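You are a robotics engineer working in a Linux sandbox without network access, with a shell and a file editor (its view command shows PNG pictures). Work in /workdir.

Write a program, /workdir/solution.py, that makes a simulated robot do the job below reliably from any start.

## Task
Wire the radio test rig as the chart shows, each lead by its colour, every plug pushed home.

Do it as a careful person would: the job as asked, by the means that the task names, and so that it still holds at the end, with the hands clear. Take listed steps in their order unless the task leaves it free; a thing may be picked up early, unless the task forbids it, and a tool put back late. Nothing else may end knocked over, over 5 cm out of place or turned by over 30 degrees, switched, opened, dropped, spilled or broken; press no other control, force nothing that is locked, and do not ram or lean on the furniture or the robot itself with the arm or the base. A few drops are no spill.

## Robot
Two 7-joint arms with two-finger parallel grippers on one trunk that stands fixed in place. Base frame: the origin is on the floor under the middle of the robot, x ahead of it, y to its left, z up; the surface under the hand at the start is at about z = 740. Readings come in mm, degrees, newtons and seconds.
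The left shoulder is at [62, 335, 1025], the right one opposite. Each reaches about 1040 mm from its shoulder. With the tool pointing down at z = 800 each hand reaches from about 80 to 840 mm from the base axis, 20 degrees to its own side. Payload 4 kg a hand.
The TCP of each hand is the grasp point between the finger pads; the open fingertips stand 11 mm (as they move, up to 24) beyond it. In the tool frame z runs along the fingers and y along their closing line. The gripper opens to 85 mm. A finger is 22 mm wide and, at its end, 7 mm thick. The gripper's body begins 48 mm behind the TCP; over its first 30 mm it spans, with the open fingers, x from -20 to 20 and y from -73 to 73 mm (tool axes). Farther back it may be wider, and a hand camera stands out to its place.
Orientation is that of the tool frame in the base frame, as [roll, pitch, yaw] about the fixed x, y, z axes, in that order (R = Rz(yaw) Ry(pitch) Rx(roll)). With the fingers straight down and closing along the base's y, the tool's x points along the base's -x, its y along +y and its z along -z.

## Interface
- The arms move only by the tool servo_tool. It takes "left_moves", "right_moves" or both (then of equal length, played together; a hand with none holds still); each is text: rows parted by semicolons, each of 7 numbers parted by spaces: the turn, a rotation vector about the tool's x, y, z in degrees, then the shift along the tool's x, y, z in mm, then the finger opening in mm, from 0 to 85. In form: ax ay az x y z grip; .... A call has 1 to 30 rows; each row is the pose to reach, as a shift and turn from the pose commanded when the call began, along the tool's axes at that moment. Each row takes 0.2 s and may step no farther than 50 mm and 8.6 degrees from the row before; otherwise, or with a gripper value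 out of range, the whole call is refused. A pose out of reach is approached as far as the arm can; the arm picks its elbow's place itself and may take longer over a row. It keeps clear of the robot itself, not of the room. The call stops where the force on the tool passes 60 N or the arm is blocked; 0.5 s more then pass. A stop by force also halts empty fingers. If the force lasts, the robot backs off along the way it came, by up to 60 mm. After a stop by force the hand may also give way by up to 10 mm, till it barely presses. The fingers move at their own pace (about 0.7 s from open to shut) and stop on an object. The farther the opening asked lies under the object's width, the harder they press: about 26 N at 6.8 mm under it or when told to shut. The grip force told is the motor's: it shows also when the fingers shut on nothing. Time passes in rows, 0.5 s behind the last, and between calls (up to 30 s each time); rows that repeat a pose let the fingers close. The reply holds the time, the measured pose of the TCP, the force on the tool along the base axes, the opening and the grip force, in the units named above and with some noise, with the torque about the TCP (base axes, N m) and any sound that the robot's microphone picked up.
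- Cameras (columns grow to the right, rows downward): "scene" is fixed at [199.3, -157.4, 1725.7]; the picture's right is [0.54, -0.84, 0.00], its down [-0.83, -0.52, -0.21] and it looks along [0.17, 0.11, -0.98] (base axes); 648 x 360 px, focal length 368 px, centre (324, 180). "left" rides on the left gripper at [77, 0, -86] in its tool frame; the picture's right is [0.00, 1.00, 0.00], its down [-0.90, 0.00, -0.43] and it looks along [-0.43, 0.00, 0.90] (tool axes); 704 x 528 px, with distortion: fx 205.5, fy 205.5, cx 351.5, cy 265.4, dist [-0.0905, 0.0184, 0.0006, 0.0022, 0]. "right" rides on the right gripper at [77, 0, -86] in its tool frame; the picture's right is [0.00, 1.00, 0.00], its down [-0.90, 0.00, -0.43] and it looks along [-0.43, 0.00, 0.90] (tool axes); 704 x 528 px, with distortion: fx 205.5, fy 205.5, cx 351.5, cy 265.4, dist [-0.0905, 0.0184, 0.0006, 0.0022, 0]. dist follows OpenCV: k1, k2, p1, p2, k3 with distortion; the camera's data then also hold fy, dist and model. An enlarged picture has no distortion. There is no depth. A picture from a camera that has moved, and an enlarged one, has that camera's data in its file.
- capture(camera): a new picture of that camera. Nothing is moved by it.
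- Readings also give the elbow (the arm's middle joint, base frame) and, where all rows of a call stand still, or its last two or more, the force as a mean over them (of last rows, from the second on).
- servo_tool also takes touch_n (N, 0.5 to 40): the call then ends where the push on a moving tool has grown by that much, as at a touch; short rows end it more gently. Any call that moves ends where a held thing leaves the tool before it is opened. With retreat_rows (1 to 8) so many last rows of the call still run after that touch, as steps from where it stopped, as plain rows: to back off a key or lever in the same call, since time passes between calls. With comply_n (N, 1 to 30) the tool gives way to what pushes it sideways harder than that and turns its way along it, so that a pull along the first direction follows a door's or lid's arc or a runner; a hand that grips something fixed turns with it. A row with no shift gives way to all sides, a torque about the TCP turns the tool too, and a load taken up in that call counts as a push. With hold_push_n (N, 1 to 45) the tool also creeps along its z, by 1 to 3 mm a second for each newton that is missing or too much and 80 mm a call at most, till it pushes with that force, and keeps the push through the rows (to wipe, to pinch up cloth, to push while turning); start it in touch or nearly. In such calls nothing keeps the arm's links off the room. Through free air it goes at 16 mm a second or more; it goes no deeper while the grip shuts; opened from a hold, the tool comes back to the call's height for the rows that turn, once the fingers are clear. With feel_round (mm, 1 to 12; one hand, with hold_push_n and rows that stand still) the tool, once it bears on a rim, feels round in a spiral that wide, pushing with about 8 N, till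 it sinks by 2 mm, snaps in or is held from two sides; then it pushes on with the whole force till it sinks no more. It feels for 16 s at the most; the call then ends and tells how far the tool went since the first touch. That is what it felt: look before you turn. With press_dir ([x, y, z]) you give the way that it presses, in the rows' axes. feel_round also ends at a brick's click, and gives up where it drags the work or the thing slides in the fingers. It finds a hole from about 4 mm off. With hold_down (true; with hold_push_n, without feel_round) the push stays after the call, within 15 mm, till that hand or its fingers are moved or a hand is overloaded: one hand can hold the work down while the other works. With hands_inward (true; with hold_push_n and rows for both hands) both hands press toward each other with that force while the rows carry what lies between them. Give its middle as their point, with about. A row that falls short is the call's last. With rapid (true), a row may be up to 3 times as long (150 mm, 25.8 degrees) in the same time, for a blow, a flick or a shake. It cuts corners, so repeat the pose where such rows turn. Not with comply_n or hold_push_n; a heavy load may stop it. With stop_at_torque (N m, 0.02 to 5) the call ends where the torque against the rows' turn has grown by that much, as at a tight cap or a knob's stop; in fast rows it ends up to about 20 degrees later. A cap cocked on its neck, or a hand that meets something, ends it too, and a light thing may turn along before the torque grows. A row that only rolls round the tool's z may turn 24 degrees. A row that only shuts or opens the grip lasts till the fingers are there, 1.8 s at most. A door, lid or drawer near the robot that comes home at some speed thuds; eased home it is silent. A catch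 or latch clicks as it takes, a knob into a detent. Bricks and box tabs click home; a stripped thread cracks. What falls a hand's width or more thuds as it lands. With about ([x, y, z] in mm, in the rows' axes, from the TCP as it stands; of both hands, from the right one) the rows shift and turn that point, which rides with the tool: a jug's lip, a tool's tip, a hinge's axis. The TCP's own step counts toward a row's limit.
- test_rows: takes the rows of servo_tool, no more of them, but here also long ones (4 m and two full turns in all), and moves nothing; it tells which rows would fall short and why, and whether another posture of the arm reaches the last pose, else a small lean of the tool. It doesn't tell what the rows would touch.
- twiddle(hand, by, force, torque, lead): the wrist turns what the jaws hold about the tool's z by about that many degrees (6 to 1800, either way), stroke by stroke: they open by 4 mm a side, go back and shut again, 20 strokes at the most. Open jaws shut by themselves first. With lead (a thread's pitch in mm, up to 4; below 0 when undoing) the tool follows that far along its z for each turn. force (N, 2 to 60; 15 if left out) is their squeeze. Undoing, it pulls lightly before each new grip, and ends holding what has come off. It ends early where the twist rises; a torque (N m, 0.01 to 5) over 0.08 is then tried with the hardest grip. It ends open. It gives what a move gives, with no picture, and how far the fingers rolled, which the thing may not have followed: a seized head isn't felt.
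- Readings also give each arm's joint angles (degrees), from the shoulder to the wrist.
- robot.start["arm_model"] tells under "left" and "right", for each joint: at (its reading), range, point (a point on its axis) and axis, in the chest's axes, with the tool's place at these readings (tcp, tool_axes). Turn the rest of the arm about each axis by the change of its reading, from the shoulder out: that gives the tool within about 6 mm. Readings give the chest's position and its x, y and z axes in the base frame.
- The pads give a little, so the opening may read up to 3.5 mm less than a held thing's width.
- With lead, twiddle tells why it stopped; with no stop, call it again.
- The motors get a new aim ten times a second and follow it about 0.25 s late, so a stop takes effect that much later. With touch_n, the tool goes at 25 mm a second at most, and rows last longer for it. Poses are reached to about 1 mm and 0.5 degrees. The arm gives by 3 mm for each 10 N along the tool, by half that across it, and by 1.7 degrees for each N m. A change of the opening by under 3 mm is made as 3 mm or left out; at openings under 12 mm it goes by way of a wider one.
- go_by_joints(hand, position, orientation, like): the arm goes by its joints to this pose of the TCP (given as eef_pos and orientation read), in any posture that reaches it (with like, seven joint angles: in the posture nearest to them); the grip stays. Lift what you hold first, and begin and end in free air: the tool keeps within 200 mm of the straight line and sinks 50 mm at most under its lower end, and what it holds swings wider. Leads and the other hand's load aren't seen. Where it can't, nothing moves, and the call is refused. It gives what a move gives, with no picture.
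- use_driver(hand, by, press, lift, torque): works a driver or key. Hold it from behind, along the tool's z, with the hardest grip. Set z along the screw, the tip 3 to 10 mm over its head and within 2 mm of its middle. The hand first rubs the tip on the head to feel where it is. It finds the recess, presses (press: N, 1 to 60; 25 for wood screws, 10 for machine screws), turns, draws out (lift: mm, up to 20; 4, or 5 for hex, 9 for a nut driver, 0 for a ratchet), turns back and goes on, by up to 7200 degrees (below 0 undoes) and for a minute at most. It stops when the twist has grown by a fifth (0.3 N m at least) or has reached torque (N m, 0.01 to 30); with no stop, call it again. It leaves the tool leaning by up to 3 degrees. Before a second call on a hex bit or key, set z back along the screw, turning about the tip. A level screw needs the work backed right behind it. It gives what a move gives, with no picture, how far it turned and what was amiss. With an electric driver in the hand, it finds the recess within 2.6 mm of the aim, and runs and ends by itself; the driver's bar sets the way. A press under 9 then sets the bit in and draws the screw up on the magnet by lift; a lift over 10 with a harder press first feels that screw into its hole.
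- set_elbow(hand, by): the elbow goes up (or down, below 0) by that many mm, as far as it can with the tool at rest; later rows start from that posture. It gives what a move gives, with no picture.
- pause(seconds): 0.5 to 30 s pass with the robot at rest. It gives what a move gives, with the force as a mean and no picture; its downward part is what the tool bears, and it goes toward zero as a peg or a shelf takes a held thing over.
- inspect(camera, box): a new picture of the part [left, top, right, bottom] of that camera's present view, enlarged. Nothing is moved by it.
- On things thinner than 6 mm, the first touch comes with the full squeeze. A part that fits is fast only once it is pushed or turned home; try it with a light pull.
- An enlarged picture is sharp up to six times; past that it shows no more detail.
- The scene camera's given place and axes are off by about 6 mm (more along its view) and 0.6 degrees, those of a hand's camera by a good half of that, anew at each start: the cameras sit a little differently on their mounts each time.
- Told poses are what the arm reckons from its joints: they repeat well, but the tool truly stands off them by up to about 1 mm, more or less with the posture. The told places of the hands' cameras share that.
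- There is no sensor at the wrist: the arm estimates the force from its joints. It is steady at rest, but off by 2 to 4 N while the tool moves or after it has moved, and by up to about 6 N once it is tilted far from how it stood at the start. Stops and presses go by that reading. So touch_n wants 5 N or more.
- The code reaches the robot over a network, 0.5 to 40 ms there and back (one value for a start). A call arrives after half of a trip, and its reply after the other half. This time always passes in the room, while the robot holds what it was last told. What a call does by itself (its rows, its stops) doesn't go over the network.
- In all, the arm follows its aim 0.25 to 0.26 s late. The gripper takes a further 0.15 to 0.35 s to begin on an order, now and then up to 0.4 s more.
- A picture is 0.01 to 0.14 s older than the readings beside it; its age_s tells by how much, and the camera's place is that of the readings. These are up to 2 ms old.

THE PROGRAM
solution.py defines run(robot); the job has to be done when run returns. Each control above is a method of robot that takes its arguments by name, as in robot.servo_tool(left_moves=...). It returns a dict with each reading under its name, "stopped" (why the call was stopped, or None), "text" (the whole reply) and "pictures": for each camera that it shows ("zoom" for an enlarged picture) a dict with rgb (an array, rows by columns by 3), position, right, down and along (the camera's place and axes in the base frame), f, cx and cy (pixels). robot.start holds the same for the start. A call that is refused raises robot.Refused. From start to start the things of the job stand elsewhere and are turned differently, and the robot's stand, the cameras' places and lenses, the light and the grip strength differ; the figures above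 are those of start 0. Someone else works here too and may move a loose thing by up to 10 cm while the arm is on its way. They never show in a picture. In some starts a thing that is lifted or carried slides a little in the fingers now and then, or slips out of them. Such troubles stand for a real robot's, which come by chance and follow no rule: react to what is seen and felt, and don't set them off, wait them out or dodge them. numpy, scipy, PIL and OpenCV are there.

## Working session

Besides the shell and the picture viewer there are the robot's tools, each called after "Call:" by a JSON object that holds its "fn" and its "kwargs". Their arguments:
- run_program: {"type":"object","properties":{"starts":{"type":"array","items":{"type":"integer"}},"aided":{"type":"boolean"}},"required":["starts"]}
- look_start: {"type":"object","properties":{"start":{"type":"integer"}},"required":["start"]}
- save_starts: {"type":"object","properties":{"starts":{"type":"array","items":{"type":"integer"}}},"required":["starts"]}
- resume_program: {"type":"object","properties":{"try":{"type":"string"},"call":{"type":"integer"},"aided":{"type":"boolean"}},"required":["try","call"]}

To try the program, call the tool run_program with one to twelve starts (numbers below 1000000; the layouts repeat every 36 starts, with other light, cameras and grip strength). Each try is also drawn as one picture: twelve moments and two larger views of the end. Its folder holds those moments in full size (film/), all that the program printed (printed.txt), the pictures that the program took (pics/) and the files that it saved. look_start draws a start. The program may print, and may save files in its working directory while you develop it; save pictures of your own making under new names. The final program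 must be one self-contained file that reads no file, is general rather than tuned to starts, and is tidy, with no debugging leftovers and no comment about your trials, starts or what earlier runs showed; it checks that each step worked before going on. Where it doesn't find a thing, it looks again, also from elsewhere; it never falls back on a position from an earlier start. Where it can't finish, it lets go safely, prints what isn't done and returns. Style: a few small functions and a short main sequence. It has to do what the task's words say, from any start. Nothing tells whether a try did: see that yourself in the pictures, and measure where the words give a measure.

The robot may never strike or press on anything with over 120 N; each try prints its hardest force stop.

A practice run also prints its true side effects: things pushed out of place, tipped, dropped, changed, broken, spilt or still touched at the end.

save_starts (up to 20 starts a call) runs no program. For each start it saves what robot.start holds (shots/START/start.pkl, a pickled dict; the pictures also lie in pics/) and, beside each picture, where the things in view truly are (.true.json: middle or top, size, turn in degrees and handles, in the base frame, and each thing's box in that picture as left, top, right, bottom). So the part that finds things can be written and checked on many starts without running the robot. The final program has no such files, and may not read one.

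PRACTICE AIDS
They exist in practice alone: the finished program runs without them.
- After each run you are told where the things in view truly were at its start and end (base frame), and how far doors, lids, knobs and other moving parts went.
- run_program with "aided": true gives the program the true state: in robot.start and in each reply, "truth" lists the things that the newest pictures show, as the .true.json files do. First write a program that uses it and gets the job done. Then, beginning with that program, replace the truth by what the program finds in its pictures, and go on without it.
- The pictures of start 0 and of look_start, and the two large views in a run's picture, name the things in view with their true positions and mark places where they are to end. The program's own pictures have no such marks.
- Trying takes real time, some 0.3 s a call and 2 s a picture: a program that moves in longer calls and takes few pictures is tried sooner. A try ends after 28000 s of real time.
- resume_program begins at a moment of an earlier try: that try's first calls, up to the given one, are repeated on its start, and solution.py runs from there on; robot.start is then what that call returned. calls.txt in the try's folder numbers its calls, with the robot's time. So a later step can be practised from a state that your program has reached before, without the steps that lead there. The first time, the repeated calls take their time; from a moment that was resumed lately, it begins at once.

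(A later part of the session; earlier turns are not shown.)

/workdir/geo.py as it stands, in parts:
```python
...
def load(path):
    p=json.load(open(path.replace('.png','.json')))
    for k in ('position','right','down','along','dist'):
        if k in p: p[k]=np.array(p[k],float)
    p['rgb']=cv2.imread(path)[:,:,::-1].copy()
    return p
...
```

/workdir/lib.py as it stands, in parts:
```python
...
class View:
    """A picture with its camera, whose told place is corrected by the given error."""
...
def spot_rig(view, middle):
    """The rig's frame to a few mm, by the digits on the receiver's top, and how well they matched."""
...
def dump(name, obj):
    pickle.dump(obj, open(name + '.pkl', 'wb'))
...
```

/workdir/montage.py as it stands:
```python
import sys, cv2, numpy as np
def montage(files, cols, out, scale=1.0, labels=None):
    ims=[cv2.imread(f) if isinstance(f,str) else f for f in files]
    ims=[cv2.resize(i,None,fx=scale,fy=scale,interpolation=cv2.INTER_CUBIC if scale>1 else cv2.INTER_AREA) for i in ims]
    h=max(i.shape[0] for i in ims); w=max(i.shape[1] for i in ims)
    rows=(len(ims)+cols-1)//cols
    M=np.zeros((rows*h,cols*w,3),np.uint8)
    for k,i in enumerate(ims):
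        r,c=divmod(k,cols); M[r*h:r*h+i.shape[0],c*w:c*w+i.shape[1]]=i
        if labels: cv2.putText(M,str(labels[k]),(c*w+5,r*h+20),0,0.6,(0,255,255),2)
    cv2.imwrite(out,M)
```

```bash
cd /workdir && cat src/c_plugs.py src/d_work.py src/dev.py sv.py
```

```text
# ---------------------------------------------------------------- seeing plugs

# A plug's frame: origin amid the body's front face, x along the nose. Home, it is its socket's frame.
PLUG_LENGTH, PLUG_WIDTH, PLUG_HEIGHT = 22.0, 12.0, 9.0
HUES = {"red": (-14, 11), "orange": (13, 37), "yellow": (39, 70), "green": (90, 165), "blue": (195, 250)}


def lattice(*values):
    return np.stack(np.meshgrid(*values, indexing="ij"), -1).reshape(-1, len(values)).astype(float)


def rounded_box(back, front, width, height, chamfer):
    half = np.array([front - back, width, height]) / 2
    corners = lattice([-1, 1], [-1, 1], [-1, 1])
    return np.concatenate([corners * (half - chamfer * (1 - axis)) for axis in np.eye(3)]) + [(front + back) / 2, 0, 0]


def ring(x, radius):
    angles = np.linspace(0, 2 * np.pi, 16, endpoint=False)
    return np.c_[np.full(16, x), radius * np.cos(angles), radius * np.sin(angles)]


PLUG_PARTS = (rounded_box(0, 8, 7.6, 3, 0.3),
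              rounded_box(-PLUG_LENGTH, 0, PLUG_WIDTH, PLUG_HEIGHT, 0.6),
              np.r_[ring(-22, 2.6), ring(-28, 1.9)],
              np.r_[ring(-28, 1.5), ring(-30, 1.5)])


def colour_masks(view):
    """For each lead's colour, and for black, the pixels that have it, judged against the bench around them."""
    small = cv2.resize(view.rgb, None, fx=120 / view.f, fy=120 / view.f, interpolation=cv2.INTER_AREA)
    bench = cv2.resize(cv2.medianBlur(small, 25), view.rgb.shape[1::-1]).astype(np.float32)
    cast = np.median((bench / (bench.mean(-1, keepdims=True) + 1)).reshape(-1, 3), axis=0)
    ratio = (cv2.GaussianBlur(view.rgb, (0, 0), 0.7) + np.float32(4)) / (cast * bench.mean(-1, keepdims=True) + 4)
    hue, saturation, value = cv2.split(cv2.cvtColor(ratio.astype(np.float32), cv2.COLOR_RGB2HSV))
    masks = {name: ((hue - low) % 360 < high - low) & (saturation > 0.3) & (value > 0.35) for name, (low, high) in HUES.items()}
    masks["white"] = (saturation < 0.27) & (value > 1.3)
    masks["black"] = (saturation < 0.4) & (value < 0.65)
    return {name: mask.astype(np.float32) for name, mask in masks.items()}


def probe(view, image, plug, changes, points):
    """The image's values at these points of the plug, for each of many changes of its pose."""
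    spins = Rotation.from_rotvec(changes[:, 3:], degrees=True).as_matrix()
    middle = np.array([-PLUG_LENGTH / 2, 0, 0])
    moved = (points - middle) @ spins.transpose(0, 2, 1) + middle + changes[:, None, :3]
    at = view.pixels(plug(moved)).astype(np.float32)
    return cv2.remap(image, at[..., 0], at[..., 1], cv2.INTER_LINEAR)


def shifted(plug, change):
    middle = Frame([-PLUG_LENGTH / 2, 0, 0], np.eye(3))
    return (plug @ middle).nudged(change) @ middle.inverse()


def likeness(view, masks, colour, plug, changes):
    """How well the colours fit a plug in each pose: 1 for body, boot and cable in place and nothing more."""
    def share(name, *values):
        return probe(view, masks[name], plug, changes, lattice(*values))
    return (0.6 * share(colour, [-19, -15, -11, -7, -3], [-4, 0, 4], [2]).mean(1)
            - 0.3 * share(colour, [-19, -11, -3], [-10, 10], [0]).mean(1)
            - 0.3 * share(colour, [5, 7, 12], [-2, 0, 2], [1]).mean(1)
            + 0.2 * share("black", [-25, -26.5], [0], [0]).mean(1)
            + 0.2 * share(colour, [-32, -33.5], [-1.5, 0, 1.5], [-0.5]).reshape(-1, 2, 3).max(2).mean(1))


def outline(view, plug):
    """Points of the plug that lie on the visible outlines of its parts, with the outline's normal in the picture."""
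    points, normals, nearer = [], [], []
    behind = plug.local(view.camera.at)[0] < -PLUG_LENGTH / 2
    for part in PLUG_PARTS[::-1 if behind else 1]:
        pixels = view.pixels(plug(part)).astype(np.float32)
        hull = cv2.convexHull(pixels, returnPoints=False).ravel()
        for a, b in zip(hull, np.roll(hull, -1)):
            along = pixels[b] - pixels[a]
            count = int(round(np.linalg.norm(along) / view.scale_at(plug.at) / 0.5))
            for share in (np.arange(count) + 0.5) / max(count, 1):
                pixel = tuple(map(float, pixels[a] + share * along))
                if all(cv2.pointPolygonTest(other, pixel, False) < 0 for other in nearer):
                    points.append(part[a] + share * (part[b] - part[a]))
                    normals.append(np.array([along[1], -along[0]]) / np.linalg.norm(along))
        nearer.append(pixels[hull])
    return np.array(points), np.array(normals, np.float32)


def fit_plug(views, plug, spans):
    """The pose within the spans (x, y, z, roll, pitch, yaw) whose outline lies best on the pictures' edges."""
    spans = np.array(spans, float)
    unit = np.random.default_rng(0).uniform(-1, 1, (3000, 6))
    unit[0] = 0
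    for shrink, blur in ((1, 0.5), (0.4, 0.35), (0.15, 0.2), (0.06, 0.15)):
        changes, scores = unit * spans * shrink, 0
        for view in views:
            sigma = max(blur * view.scale_at(plug.at), 0.8)
            light = cv2.GaussianBlur(np.log(view.rgb + np.float32(12)), (0, 0), sigma)
            points, normals = outline(view, plug)
            across = sum(probe(view, cv2.Sobel(light, -1, 1 - axis, axis, scale=sigma / 8), plug, changes, points)
                         * normals[:, axis, None] for axis in (0, 1))
            strength = np.linalg.norm(across, axis=-1)
            scores = scores + (strength / (strength + 0.15)).mean(1) / len(views)
        plug = shifted(plug, changes[scores.argmax()])
    return plug, scores.max()


def spot_plugs(view, masks, colour, rig):
    """The plugs of this colour that lie on the bench before the rig, the likeliest first, each with its likeness."""
    thickness = cv2.distanceTransform(masks[colour].astype(np.uint8), cv2.DIST_L2, 5)
    steps = np.arange(-4.5, 5, 1.5)
    changes, found = lattice(steps, steps, [0], [0], [0], range(-180, 180, 10)), []
    while True:
        _, radius, _, pixel = cv2.minMaxLoc(thickness)
        middle = view.on_level(pixel, BENCH_Z + PLUG_HEIGHT / 2)
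        scale = view.scale_at(middle)
        if radius < max(3 * scale, 2):
            return sorted(found, key=lambda entry: -entry[0])
        cv2.circle(thickness, pixel, int(max(8 * scale, radius)), 0, -1)
        if rig.local(middle)[0] < -10 and radius < 14 * scale:
            plug = Frame(middle + [PLUG_LENGTH / 2, 0, 0], np.eye(3))
            scores = likeness(view, masks, colour, plug, changes)
            found.append((scores.max(), shifted(plug, changes[scores.argmax()])))
# ---------------------------------------------------------------- handling plugs

CHART = {"1": "yellow", "2": "blue", "3": "white", "4": "green", "5": "red", "6": "orange",
         "ELEVATOR": "yellow", "AILERON": "blue", "THROTTLE": "white", "RUDDER": "green", "BATTERY": "red", "GEAR": "orange"}
HOVER = 50.0                # how far above the bench a plug is carried
STANDOFF = 20.0             # how far before its socket a plug is lined up
Plug = namedtuple("Plug", "colour frame")


def offset(x=0.0, y=0.0, z=0.0):
    return Frame([x, y, z], np.eye(3))


def grasp(lean, back=14.0, clearance=3.5):
    """The tool's pose in the frame of a lying plug: the fingertips so far back and so high above the bench."""
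    axes = upright(0, lean)
    height = max(clearance, 1.5 + 11 * np.sin(np.radians(abs(lean))))
    return Frame([-back, 0, height - PLUG_HEIGHT / 2] - FINGERTIP * axes[:, 2], axes)


def survey(hand):
    """The loose plugs on the bench."""
    rig = hand.rig
    hand.move(rig @ Frame([-165, 40 * hand.sign, 270], upright()), grip=85, rest=2)
    view = hand.look(rig @ offset(-130, 0, -SOCKET_HEIGHT), [130, 290, 0])
    masks, plugs = colour_masks(view), []
    for colour in set(CHART.values()):
        for score, frame in spot_plugs(view, masks, colour, rig):
            if score > 0.75 and all(np.linalg.norm(middle_of(frame) - middle_of(other.frame)) > 9 for other in plugs):
                frame, fit = fit_plug([view], frame, [4, 4, 0, 0, 0, 12])
                if fit > 0.42:
                    plugs.append(Plug(colour, frame))
                log('  seen', colour, score, fit, rig.local(frame.at)[:2].round(0), round(frame.yaw))
    return plugs


def middle_of(frame):
    return frame([-PLUG_LENGTH / 2, 0, 0])


def choose(plugs, todo, rig):
    """The plugs with their sockets, the most urgent first: begun leads, then those whose loop will bury least."""
    def cost(plug, name):
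        span = [SOCKETS[other] for other in CHART if CHART[other] == plug.colour]
        begun = sum(CHART[other] == plug.colour for other in todo) == 1
        others = [rig.local(middle_of(other.frame)) for other in plugs if other.colour != plug.colour]
        buried = sum(min(span) - 20 < y < max(span) + 20 and x > -170 for x, y, _ in others)
        roofed = sum(min(abs(y - end) for end in span) < 30 and x > -75 for x, y, _ in others)
        return -1000 * begun + 100 * buried + 200 * roofed + 0.3 * np.linalg.norm(plug.frame.at - socket_at(rig, name).at)
    pairs = [(plug, name) for plug in plugs for name in todo if CHART[name] == plug.colour]
    return sorted(pairs, key=lambda pair: cost(*pair))


def find_way(hands, plug, name):
    """A hand and a lean with which both the plug and its socket are in reach."""
    for lean in (8, 14, 2, 20, 26):
        for hand in hands:
            take, put = plug.frame @ grasp(lean), socket_at(hand.rig, name) @ offset(15) @ grasp(lean)
            if hand.can_do(take.moved(HOVER * UP), take, take.moved(HOVER * UP), put.moved(30 * UP), put):
                return hand, lean
    raise Trouble(f"no hand reaches from the {plug.colour} plug to {name}")


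def look_closely(hand, plug, lean):
    hand.move((plug.frame @ grasp(lean)).moved(HOVER * UP), grip=20, rest=2)
    view = hand.look(plug.frame @ offset(-11), [35, 35, 5])
    frame, fit = fit_plug([view], plug.frame, [6, 6, 0, 0, 0, 12])
    like = likeness(view, colour_masks(view), plug.colour, frame, np.zeros((1, 6)))[0]
    log('  close', fit, like, fr(plug.frame.inverse() @ frame))
    if fit < 0.42 or like < 0.45:
        raise Trouble(f"the {plug.colour} plug is no longer where it lay")
    return frame


def pick(hand, frame, lean):
    """Take the plug and lift it. Gives its pose in the tool's frame."""
    pose = frame @ grasp(lean)
    hand.move(pose.moved(16 * UP))
    if not hand.move(pose, step=5, touch_n=8):
        raise Trouble("the fingers met something beside the plug")
    hand.move(grip=0, rest=1)
    log('  grip', hand.width, hand.force, hand.text.split('gripper_force:')[1 + (hand.side == 'right')].split()[0], hand.pose.at - pose.at)
    if abs(hand.width - PLUG_WIDTH) > 1.5:
        raise Trouble("the fingers did not close on the plug alone")
    held = see_held(hand, grasp(lean).inverse())[0]
    hand.move(pose.moved(HOVER * UP), step=15)
    return held


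def see_held(hand, held):
    """Where the plug now sits in the fingers, and the view that showed it."""
    view = hand.look(hand.pose @ held, [25, 25, 5])
    tool = view.told @ hand.mount.inverse()
    frame, fit = fit_plug([view], tool @ held, [6, 2, 0, 0, 15, 0])
    free, fit2 = fit_plug([view], frame, [4, 0.5, 4, 0, 5, 0])
    log('  held', fit, fr((tool @ held).inverse() @ frame), 'free', fit2, fr(frame.inverse() @ free), 'w', hand.width)
    if fit < 0.35:
        raise Trouble("the plug has slipped")
    return tool.inverse() @ frame, view


def insert(hand, held, name):
    socket = socket_at(hand.rig, name)
    ready = socket @ offset(-STANDOFF) @ held.inverse()
    hand.move(ready.moved(25 * UP), step=25)
    hand.move(ready, step=10, rest=2)
    if hand.width < PLUG_WIDTH - 2:
        raise Trouble("the plug has slipped out")
    held, view = see_held(hand, held)
    spot, score = spot_socket(view, socket, 3)
    log('  socket', score, socket.local(spot), 'short', socket.local(hand.pose.at) - socket.local(ready.at))
    if score > 0.6:
        socket = socket @ offset(y=socket.local(spot)[1])
    hand.move(socket @ offset(-12) @ held.inverse(), step=5)
    hand.move(socket @ offset(12) @ held.inverse(), step=2.5, touch_n=22)
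    snapped = "snap" in hand.text
    log('  push', snapped, socket.local((hand.pose @ held).at), hand.force)
    hand.move(hand.pose)
    if not snapped:
        see_held(hand, held)
        hand.move(socket @ offset(-40) @ held.inverse(), step=5)
        hand.move(hand.aim.moved([0, 0, -20]), step=5)
        raise Trouble("the plug did not go home")
    hand.move(grip=17)
    hand.move(hand.aim.moved(HOVER * UP), step=15, rest=2)
    view = hand.look(socket, [30, 30, 5])
    frame, fit = fit_plug([view], socket, [6, 2, 0, 0, 0, 0])
    log('  seated', fit, socket.local(frame.at))


def let_go(hand):
    hand.move(grip=20)
    hand.move(hand.aim.moved(max(0, BENCH_Z + 100 - hand.aim.at[2]) * UP), step=15)


def wire_up(hands):
    todo, hand = set(CHART), hands[1]
    for _ in range(20):
        if not todo:
            break
        try:
            pairs = choose(survey(hand), todo, hand.rig)
            if not pairs:
                log('no pairs')
                break
            plug, name = pairs[0]
            worker, lean = find_way(sorted(hands, key=lambda other: other is not hand), plug, name)
            log('PLAN', plug.colour, name, worker.side, lean, hand.text.split('\n')[0])
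            if worker is not hand:
                hand.move(hand.home)
                hand = worker
            insert(hand, pick(hand, look_closely(hand, plug, lean), lean), name)
            todo.remove(name)
        except Trouble as trouble:
            log('TROUBLE', trouble)
            let_go(hand)
    return todo


def run(robot):
    hands = [Hand(robot, "left"), Hand(robot, "right")]
    for hand in hands:
        hand.flip_wrist()
    rig = find_rig(hands)
    for hand in hands[::-1]:
        hand.rig = rig = calibrate(hand, rig)
        hand.move(hand.home)
    print("not done:", wire_up(hands))
    for hand in hands:
        hand.move(hand.home)

import pickle, time
np.set_printoptions(suppress=True, linewidth=200, precision=2)
def log(*a):
    print(*[round(float(x), 2) if isinstance(x, (float, np.floating)) else x for x in a], file=open('log.txt', 'a'))
def dump(name, obj):
    pickle.dump(obj, open(name + '.pkl', 'wb'))
def vd(v):
    return dict(rgb=v.rgb, f=v.f, cx=v.centre[0], cy=v.centre[1], position=v.camera.at, right=v.camera.axes[:, 0], down=v.camera.axes[:, 1], along=v.camera.axes[:, 2])
def logmove(hand, aim):
    extra = [l[:90] for l in hand.text.split('\n') if not l.startswith(('left_', 'right_', 'chest', 'time', 'stops so far', 'stopped', 'heard: snap'))]
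    short = np.linalg.norm(hand.pose.at - aim.at)
    if extra or hand.stopped or short > 13:
        log('   mv', hand.side, hand.text.split('\n')[0][8:], aim.at.round(0), 'short', round(short), 'F', hand.force.round(0), 'w', hand.width, (hand.stopped or '')[15:75], extra, hand.joints.round(0))
def fr(f):
    return f'{f.at.round(1)} {Rotation.from_matrix(f.axes).as_euler("xyz", degrees=True).round(1)}'
import glob,json,cv2,sys,numpy as np
from montage import montage
def pics(run):
    d=glob.glob(f'runs/{run}')[0]
    out=[]
    for f in sorted(glob.glob(d+'/pics/*zoom.png'),key=lambda s:int(s.split('/')[-1].split('_')[0])):
        j=json.load(open(f[:-4]+'.json')); out.append((f,j))
    return out
def mont(fs,cols=4,scale=0.68,crop=None,out='v/a.png'):
    ims=[]
    for f in fs:
        i=cv2.rotate(cv2.imread(f),cv2.ROTATE_180); i=(255*(i/255.)**0.7).astype('uint8')
        if crop: i=i[crop[0]:crop[1],crop[2]:crop[3]]
        ims.append(np.ascontiguousarray(i))
    montage(ims,cols,out,scale,labels=[f.split('/')[-1].split('_')[0] for f in fs])
def surveys(run): return [f for f,j in pics(run) if j['f']<700 and j['position'][2]>1080][1:]
if __name__=='__main__':
    fs=surveys(sys.argv[1]); print(len(fs))
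    if len(sys.argv)>2: fs=eval('fs['+sys.argv[2]+']')
    mont(fs,3,0.9,(60,400,0,704))
```

```bash
cd /workdir && python3 sv.py 012_start10 ":12" && cat e3.py | head -60 && ls runs | tail -20 && cat shots/0/pics/*scene.true.json | head -c 2500
```

```text
17
def run(robot):
    hands = [Hand(robot, "left"), Hand(robot, "right")]
    def show(h, tag): log(tag, h.side[0], h.text.split('\n')[0][8:], h.joints.round(0), h.elbow.round(0))
    h = hands[0]
    roll = float(np.sign(h.model["at"][6]))
    h.swing([15, -10, 15, 100, 0, 8, 160 * roll])
    h.swing([15, -10, 15, 100, -150, -8, -10 * roll])
    h.swing([-15, 10, -30, 95, -168, -80, -20], h.home); show(h, 'c')
    h = hands[1]; h.flip_wrist()
    S = ([350,-90,1035],0,0)
    R = [S,([460,-100,830],-10,14),([505,25,830],0,14),([505,75,830],0,14),([505,125,830],0,14),S,([505,125,830],0,2),S,([420,100,830],30,8),S,([420,100,830],-30,8),([480,-280,830],0,8),([400,-300,830],37,8),([400,-300,830],-37,8),
         ([550,-90,1035],0,0),([680,-280,830],0,8),([580,-300,830],37,8),([680,100,830],-12,20),([680,-280,830],0,20),([300,-260,830],0,2),([300,-60,830],0,2),([300,-190,1035],0,0),([300,50,830],-40,8),([300,-400,830],0,2),([430,-380,830],0,8),([430,-380,830],0,20)]
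    for p, yaw, lean in R:
        f = Frame(p, upright(yaw, lean))
        t = robot.test_rows(**h.rows([f]))['text']
        if not h.move(f, rest=1): 
            show(h, 'FAIL '+t); h.swing([35, 20, 55, 90, 160, -80, 20], h.home)
        show(h, f'{p} {yaw} {lean} {h.reaches(f)} {t[:12]}')
    h.move(h.home); show(h, 'home')
005_start0
006_start0
007_start0
008_start0
009_start0
010_start0
010_start10
011_start13
011_start21
011_start27
011_start32
011_start35
011_start64
012_start0
012_start10
012_start5
012_start64
013_start0
014_start10
015_start10
{"time_s": 0.0, "things": [{"name": "yellow lead", "centre": [389.0, -154.0, 742.0], "corners": [[327.0, -150.0, 741.0], [333.0, -183.0, 741.0], [469.0, -158.0, 744.0], [460.0, -117.0, 744.0]], "top_z": 744.0, "box": [346, 165, 378, 218]}, {"name": "yellow plug", "centre": [479.0, -112.0, 744.0], "size": [12.0, 9.0, 30.0], "yaw": -77.0, "tilt": 90, "foot_top_z": [740.0, 749.0], "box": [362, 153, 368, 165]}, {"name": "yellow plug", "centre": [489.0, -153.0, 744.0], "size": [12.0, 9.0, 30.0], "yaw": -77.0, "tilt": 90, "foot_top_z": [740.0, 749.0], "box": [376, 157, 383, 170]}, {"name": "blue lead", "centre": [341.0, 141.0, 742.0], "corners": [[276.0, 131.0, 741.0], [418.0, 115.0, 744.0], [420.0, 157.0, 744.0], [277.0, 157.0, 741.0]], "top_z": 744.0, "box": [243, 125, 284, 173]}, {"name": "blue plug", "centre": [440.0, 156.0, 744.0], "size": [12.0, 9.0, 30.0], "yaw": -94.0, "tilt": 90, "foot_top_z": [740.0, 749.0], "box": [272, 114, 281, 125]}, {"name": "blue plug", "centre": [438.0, 114.0, 744.0], "size": [12.0, 9.0, 30.0], "yaw": -94.0, "tilt": 90, "foot_top_z": [740.0, 749.0], "box": [284, 123, 293, 134]}, {"name": "white lead", "centre": [328.0, -333.0, 742.0], "corners": [[265.0, -322.0, 741.0], [266.0, -353.0, 741.0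], [408.0, -347.0, 744.0], [404.0, -306.0, 744.0]], "top_z": 744.0, "box": [390, 219, 427, 275]}, {"name": "white plug", "centre": [424.0, -304.0, 744.0], "size": [12.0, 9.0, 30.0], "yaw": -85.0, "tilt": 90, "foot_top_z": [740.0, 749.0], "box": [411, 207, 419, 219]}, {"name": "white plug", "centre": [428.0, -346.0, 744.0], "size": [12.0, 9.0, 30.0], "yaw": -85.0, "tilt": 90, "foot_top_z": [740.0, 749.0], "box": [425, 214, 434, 227]}, {"name": "green lead", "centre": [331.0, -77.0, 742.0], "corners": [[267.0, -64.0, 744.0], [267.0, -93.0, 742.0], [412.0, -96.0, 744.0], [405.0, -55.0, 744.0]], "top_z": 744.0, "box": [307, 169, 348, 220]}, {"name": "green plug", "centre": [425.0, -51.0, 744.0], "size": [12.0, 9.0, 30.0], "yaw": -80.0, "tilt": 90, "foot_top_z": [740.0, 749.0], "box": [332, 157, 339, 169]}, {"name": "green plug", "centre": [432.0, -93.0, 744.0], "size": [12.0, 9.0, 30.0], "yaw": -80.0, "tilt": 90, "foot_top_z": [740.0, 749.0], "box": [346, 163, 353, 175]}, {"name": "red lead", "centre": [261.0, -80.0, 742.0], "corners": [[198.0, -95.0, 740.0], [338.0, -105.0, 744.0], [340.0, -63.0, 744.0], [199.0, -64.0, 740.0]], "top_z": 744.0, "box": [294, 190, 335, 243]}, {"name": "red plug", "centre": [360.0, -64.0, 744.0], "size": [12.0, 9.0,
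```

View /workdir/v/a.png

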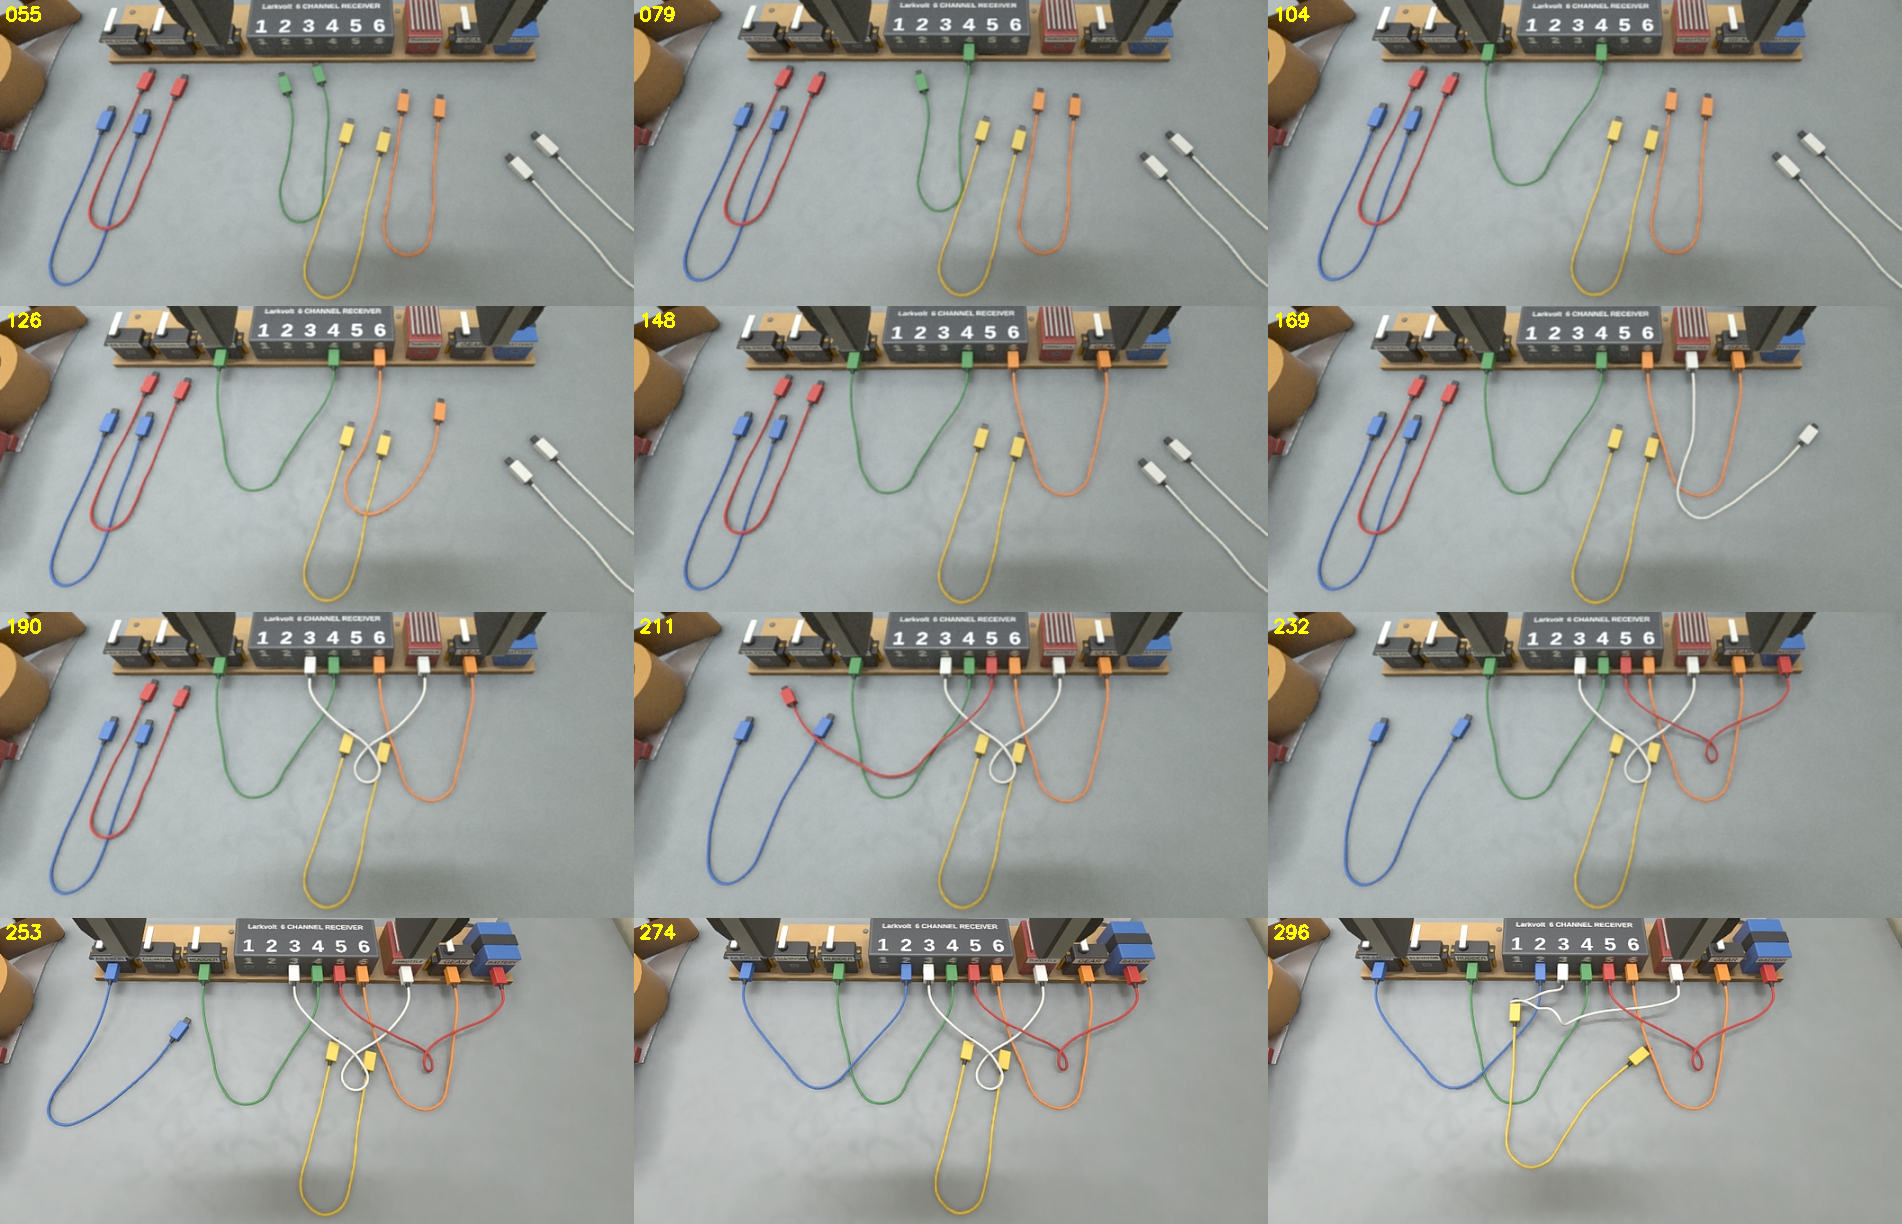

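```bash
cd /workdir && python3 - <<'E'
import json,glob,numpy as np
t=json.load(open(glob.glob('shots/0/pics/*scene.true.json')[0]))
print([ (x['name'],x['centre']) for x in t['things'] if 'plug' not in x['name'] and 'lead' not in x['name']])
E
cat summ.py | head -30
```

```text
[]
import json,pickle,numpy as np
names=set()
for s in range(36):
    T={}
    for c in ['scene','left','right']:
        for t in json.load(open(f'shots/{s}/pics/000_{c}.true.json'))['things']:
            names.add(t['name'])
            T[(t['name'],tuple(t['centre']))]=t
    d=pickle.load(open(f'shots/{s}/start.pkl','rb'))
    print(s,'L',d['left_eef_pos'],d['left_orientation'],'R',d['right_eef_pos'],'chest',d['chest position'],'f',d['pictures']['left']['f'],d['pictures']['right']['f'])
    print('   ',' | '.join(f"{k[0][:2]} {int(k[1][0])},{int(k[1][1])},{int(k[1][2])} y{int(t['yaw'])} t{t['tilt']}" for k,t in sorted(T.items()) if 'plug' in k[0]))
print(names)
```

```bash
cd /workdir && cat > rigs.py <<'E'
import pickle,json,numpy as np,lib
from lib import *
out={}
for s in range(36):
    d=pickle.load(open(f'shots/{s}/start.pkl','rb'))
    best=(-1,None)
    for c in ('left','right','scene'):
        v=View(d['pictures'][c])
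        sc,rig=spot_rig(v,np.array([600,-100,786.]))
        if sc>best[0]: best=(sc,rig)
    T={}
    for c in ['scene','left','right']:
        for t in json.load(open(f'shots/{s}/pics/000_{c}.true.json'))['things']:
            T[(t['name'],tuple(t['centre']))]=t
    rig=best[1]
    ry=round(rig.at[1]/50)*50
    P=[(k[0].split()[0],k[1][0]-rig.at[0],k[1][1]-ry,t['yaw']+90) for k,t in sorted(T.items()) if 'plug' in k[0]]
    out[s]=(rig.at[0],ry,P)
    print(s,round(best[0],2),rig.at[:2].round(0),' '.join(f'{p[0][0]}{p[1]:.0f},{p[2]:.0f}' for p in P))
pickle.dump(out,open('layouts.pkl','wb'))
E
python3 rigs.py
```

```text
0 0.7 [516. -98.] b-78,214 b-76,256 g-91,49 g-84,7 r-158,-6 r-156,36 w-92,-204 w-88,-246 y-37,-12 y-27,-53
1 0.7 [612. -40.] b-109,233 b-102,192 g-109,65 g-95,26 r-61,118 r-60,160 w-122,-226 w-118,-184 y-46,-65 y-45,-23
2 0.63 [ 616. -144.] b-68,213 b-51,252 g-105,43 g-104,1 r-88,124 r-78,165 w-92,-270 w-83,-229 y-49,-53 y-43,-11
3 0.71 [569. -52.] b-121,244 b-107,204 g-55,21 g-54,63 r-52,169 r-50,127 w-37,-230 w-33,-188 y-42,-50 y-36,-9
4 0.72 [567. -38.] b-155,217 b-136,190 g-96,69 g-85,29 r-46,99 r-44,141 w-60,-187 w-58,-229 y-30,-72 y-24,-30
5 0.69 [518. -48.] b-134,251 b-121,211 g-86,69 g-72,30 r-88,160 r-75,120 w-107,-248 w-105,-206 y-62,-71 y-53,-30
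6 0.71 [ 563. -104.] b-151,194 b-140,235 g-50,31 g-40,72 r-60,126 r-51,166 w-72,-213 w-51,-249 y-67,-69 y-62,-27
7 0.72 [514. -52.] b-105,189 b-93,229 g-106,-43 g-105,-1 r-93,96 r-86,137 w-121,-262 w-105,-223 y-41,-70 y-40,-28
8 0.69 [616. -50.] b-89,246 b-71,208 g-121,7 g-113,47 r-34,16 r-29,58 w-136,-178 w-116,-215 y-119,-68 y-110,-27
9 0.69 [518. -52.] b-92,228 b-68,262 g-124,44 g-123,2 r-86,167 r-69,129 w-90,-239 w-68,-275 y-47,-26 y-40,-67
10 0.7 [722. -54.] b-91,202 b-87,243 g-42,45 g-29,6 r-45,169 r-36,210 w-145,-213 w-119,-247 y-115,-71 y-104,-30
11 0.71 [462. -52.] b-124,213 b-123,171 g-38,28 g-33,70 r-64,120 r-53,161 w-136,-217 w-128,-176 y-113,-16 y-108,-58
12 0.72 [ 467. -100.] b-80,260 b-64,224 g-123,18 g-116,59 r-88,145 r-56,181 w-106,-240 w-84,-204 y-60,-48 y-57,-6
13 0.72 [527. -42.] b-101,242 b-88,204 g-38,27 g-35,68 r-125,140 r-122,126 w-175,-132 w-167,-174 y-61,-71 y-48,-31
14 0.66 [718. -50.] b-170,180 b-156,219 g-52,7 g-33,-30 r-131,94 r-128,136 w-53,-272 w-39,-233 y-117,-66 y-102,-27
15 0.7 [608. -88.] b-85,216 b-85,258 g-40,62 g-19,25 r-129,145 r-109,108 w-39,-187 w-34,-228 y-101,-50 y-99,-7
16 0.72 [ 520. -102.] b-147,210 b-127,173 g-107,69 g-96,28 r-50,145 r-46,103 w-142,-253 w-122,-216 y-90,-12 y-76,-52
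17 0.7 [ 518. -158.] b-45,257 b-44,215 g-93,74 g-68,29 r-152,43 r-134,87 w-80,-204 w-58,-240 y-112,-12 y-96,-50
18 0.71 [464. -48.] b-64,203 b-62,244 g-37,7 g-33,49 r-99,124 r-95,163 w-119,-247 w-117,-206 y-81,-35 y-77,-77
19 0.69 [616. -50.] b-101,260 b-81,223 g-66,21 g-60,63 r-49,167 r-47,125 w-180,-170 w-176,-212 y-107,-28 y-104,-70
20 0.71 [ 617. -108.] b-58,230 b-56,272 g-37,-31 g-24,9 r-61,162 r-45,123 w-95,-215 w-90,-256 y-89,-29 y-73,-68
21 0.68 [514. -70.] b-37,265 b-32,224 g-25,54 g-24,12 r-122,91 r-99,127 w-177,-86 w-173,-127 y-37,-68 y-28,-27
22 0.72 [512. -50.] b-82,205 b-73,246 g-91,67 g-78,27 r-31,18 r-31,60 w-178,-134 w-170,-175 y-82,-15 y-62,-52
23 0.71 [ 561. -100.] b-30,222 b-23,180 g-56,25 g-48,67 r-111,162 r-101,121 w-49,-189 w-26,-224 y-119,43 y-112,2
24 0.66 [627. -44.] b-137,249 b-95,216 g-77,32 g-57,70 r-108,97 r-95,135 w-116,-213 w-112,-255 y-73,-26 y-55,-64
25 0.72 [516. -48.] b-47,252 b-39,210 g-117,1 g-98,38 r-106,126 r-84,161 w-130,-239 w-110,-202 y-57,-75 y-51,-33
26 0.71 [515. -54.] b-50,242 b-44,201 g-96,29 g-70,63 r-100,103 r-99,144 w-43,-235 w-36,-193 y-42,-65 y-35,-24
27 0.72 [520. -48.] b-48,266 b-35,226 g-69,64 g-66,22 r-150,135 r-133,96 w-54,-238 w-48,-279 y-117,-52 y-117,-10
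28 0.71 [ 468. -152.] b-63,220 b-60,262 g-97,69 g-94,27 r-42,96 r-37,55 w-35,-234 w-32,-276 y-72,-49 y-68,-8
29 0.68 [565. -50.] b-124,178 b-106,217 g-50,-3 g-49,39 r-30,95 r-29,137 w-30,-212 w-21,-253 y-99,-23 y-96,-65
30 0.69 [484. -44.] b-106,221 b-105,179 g-80,56 g-67,16 r-134,50 r-133,92 w-147,-224 w-133,-185 y-60,-31 y-47,-71
31 0.73 [462. -54.] b-33,201 b-27,242 g-57,67 g-37,30 r-128,127 r-103,161 w-55,-236 w-31,-202 y-114,-64 y-105,-23
32 0.71 [518. -58.] b-166,225 b-145,191 g-36,-3 g-26,-42 r-94,126 r-90,168 w-123,-179 w-117,-221 y-98,-38 y-96,-78
33 0.68 [513. -52.] b-105,257 b-91,217 g-36,-31 g-23,8 r-125,56 r-119,92 w-158,-137 w-153,-179 y-117,-69 y-98,-40
34 0.71 [ 534. -100.] b-82,226 b-59,261 g-105,6 g-95,47 r-137,90 r-124,130 w-81,-188 w-60,-224 y-48,-54 y-43,-12
35 0.72 [518. -54.] b-154,193 b-153,235 g-119,11 g-100,48 r-148,130 r-122,96 w-34,-221 w-31,-263 y-63,-57 y-53,-18
```

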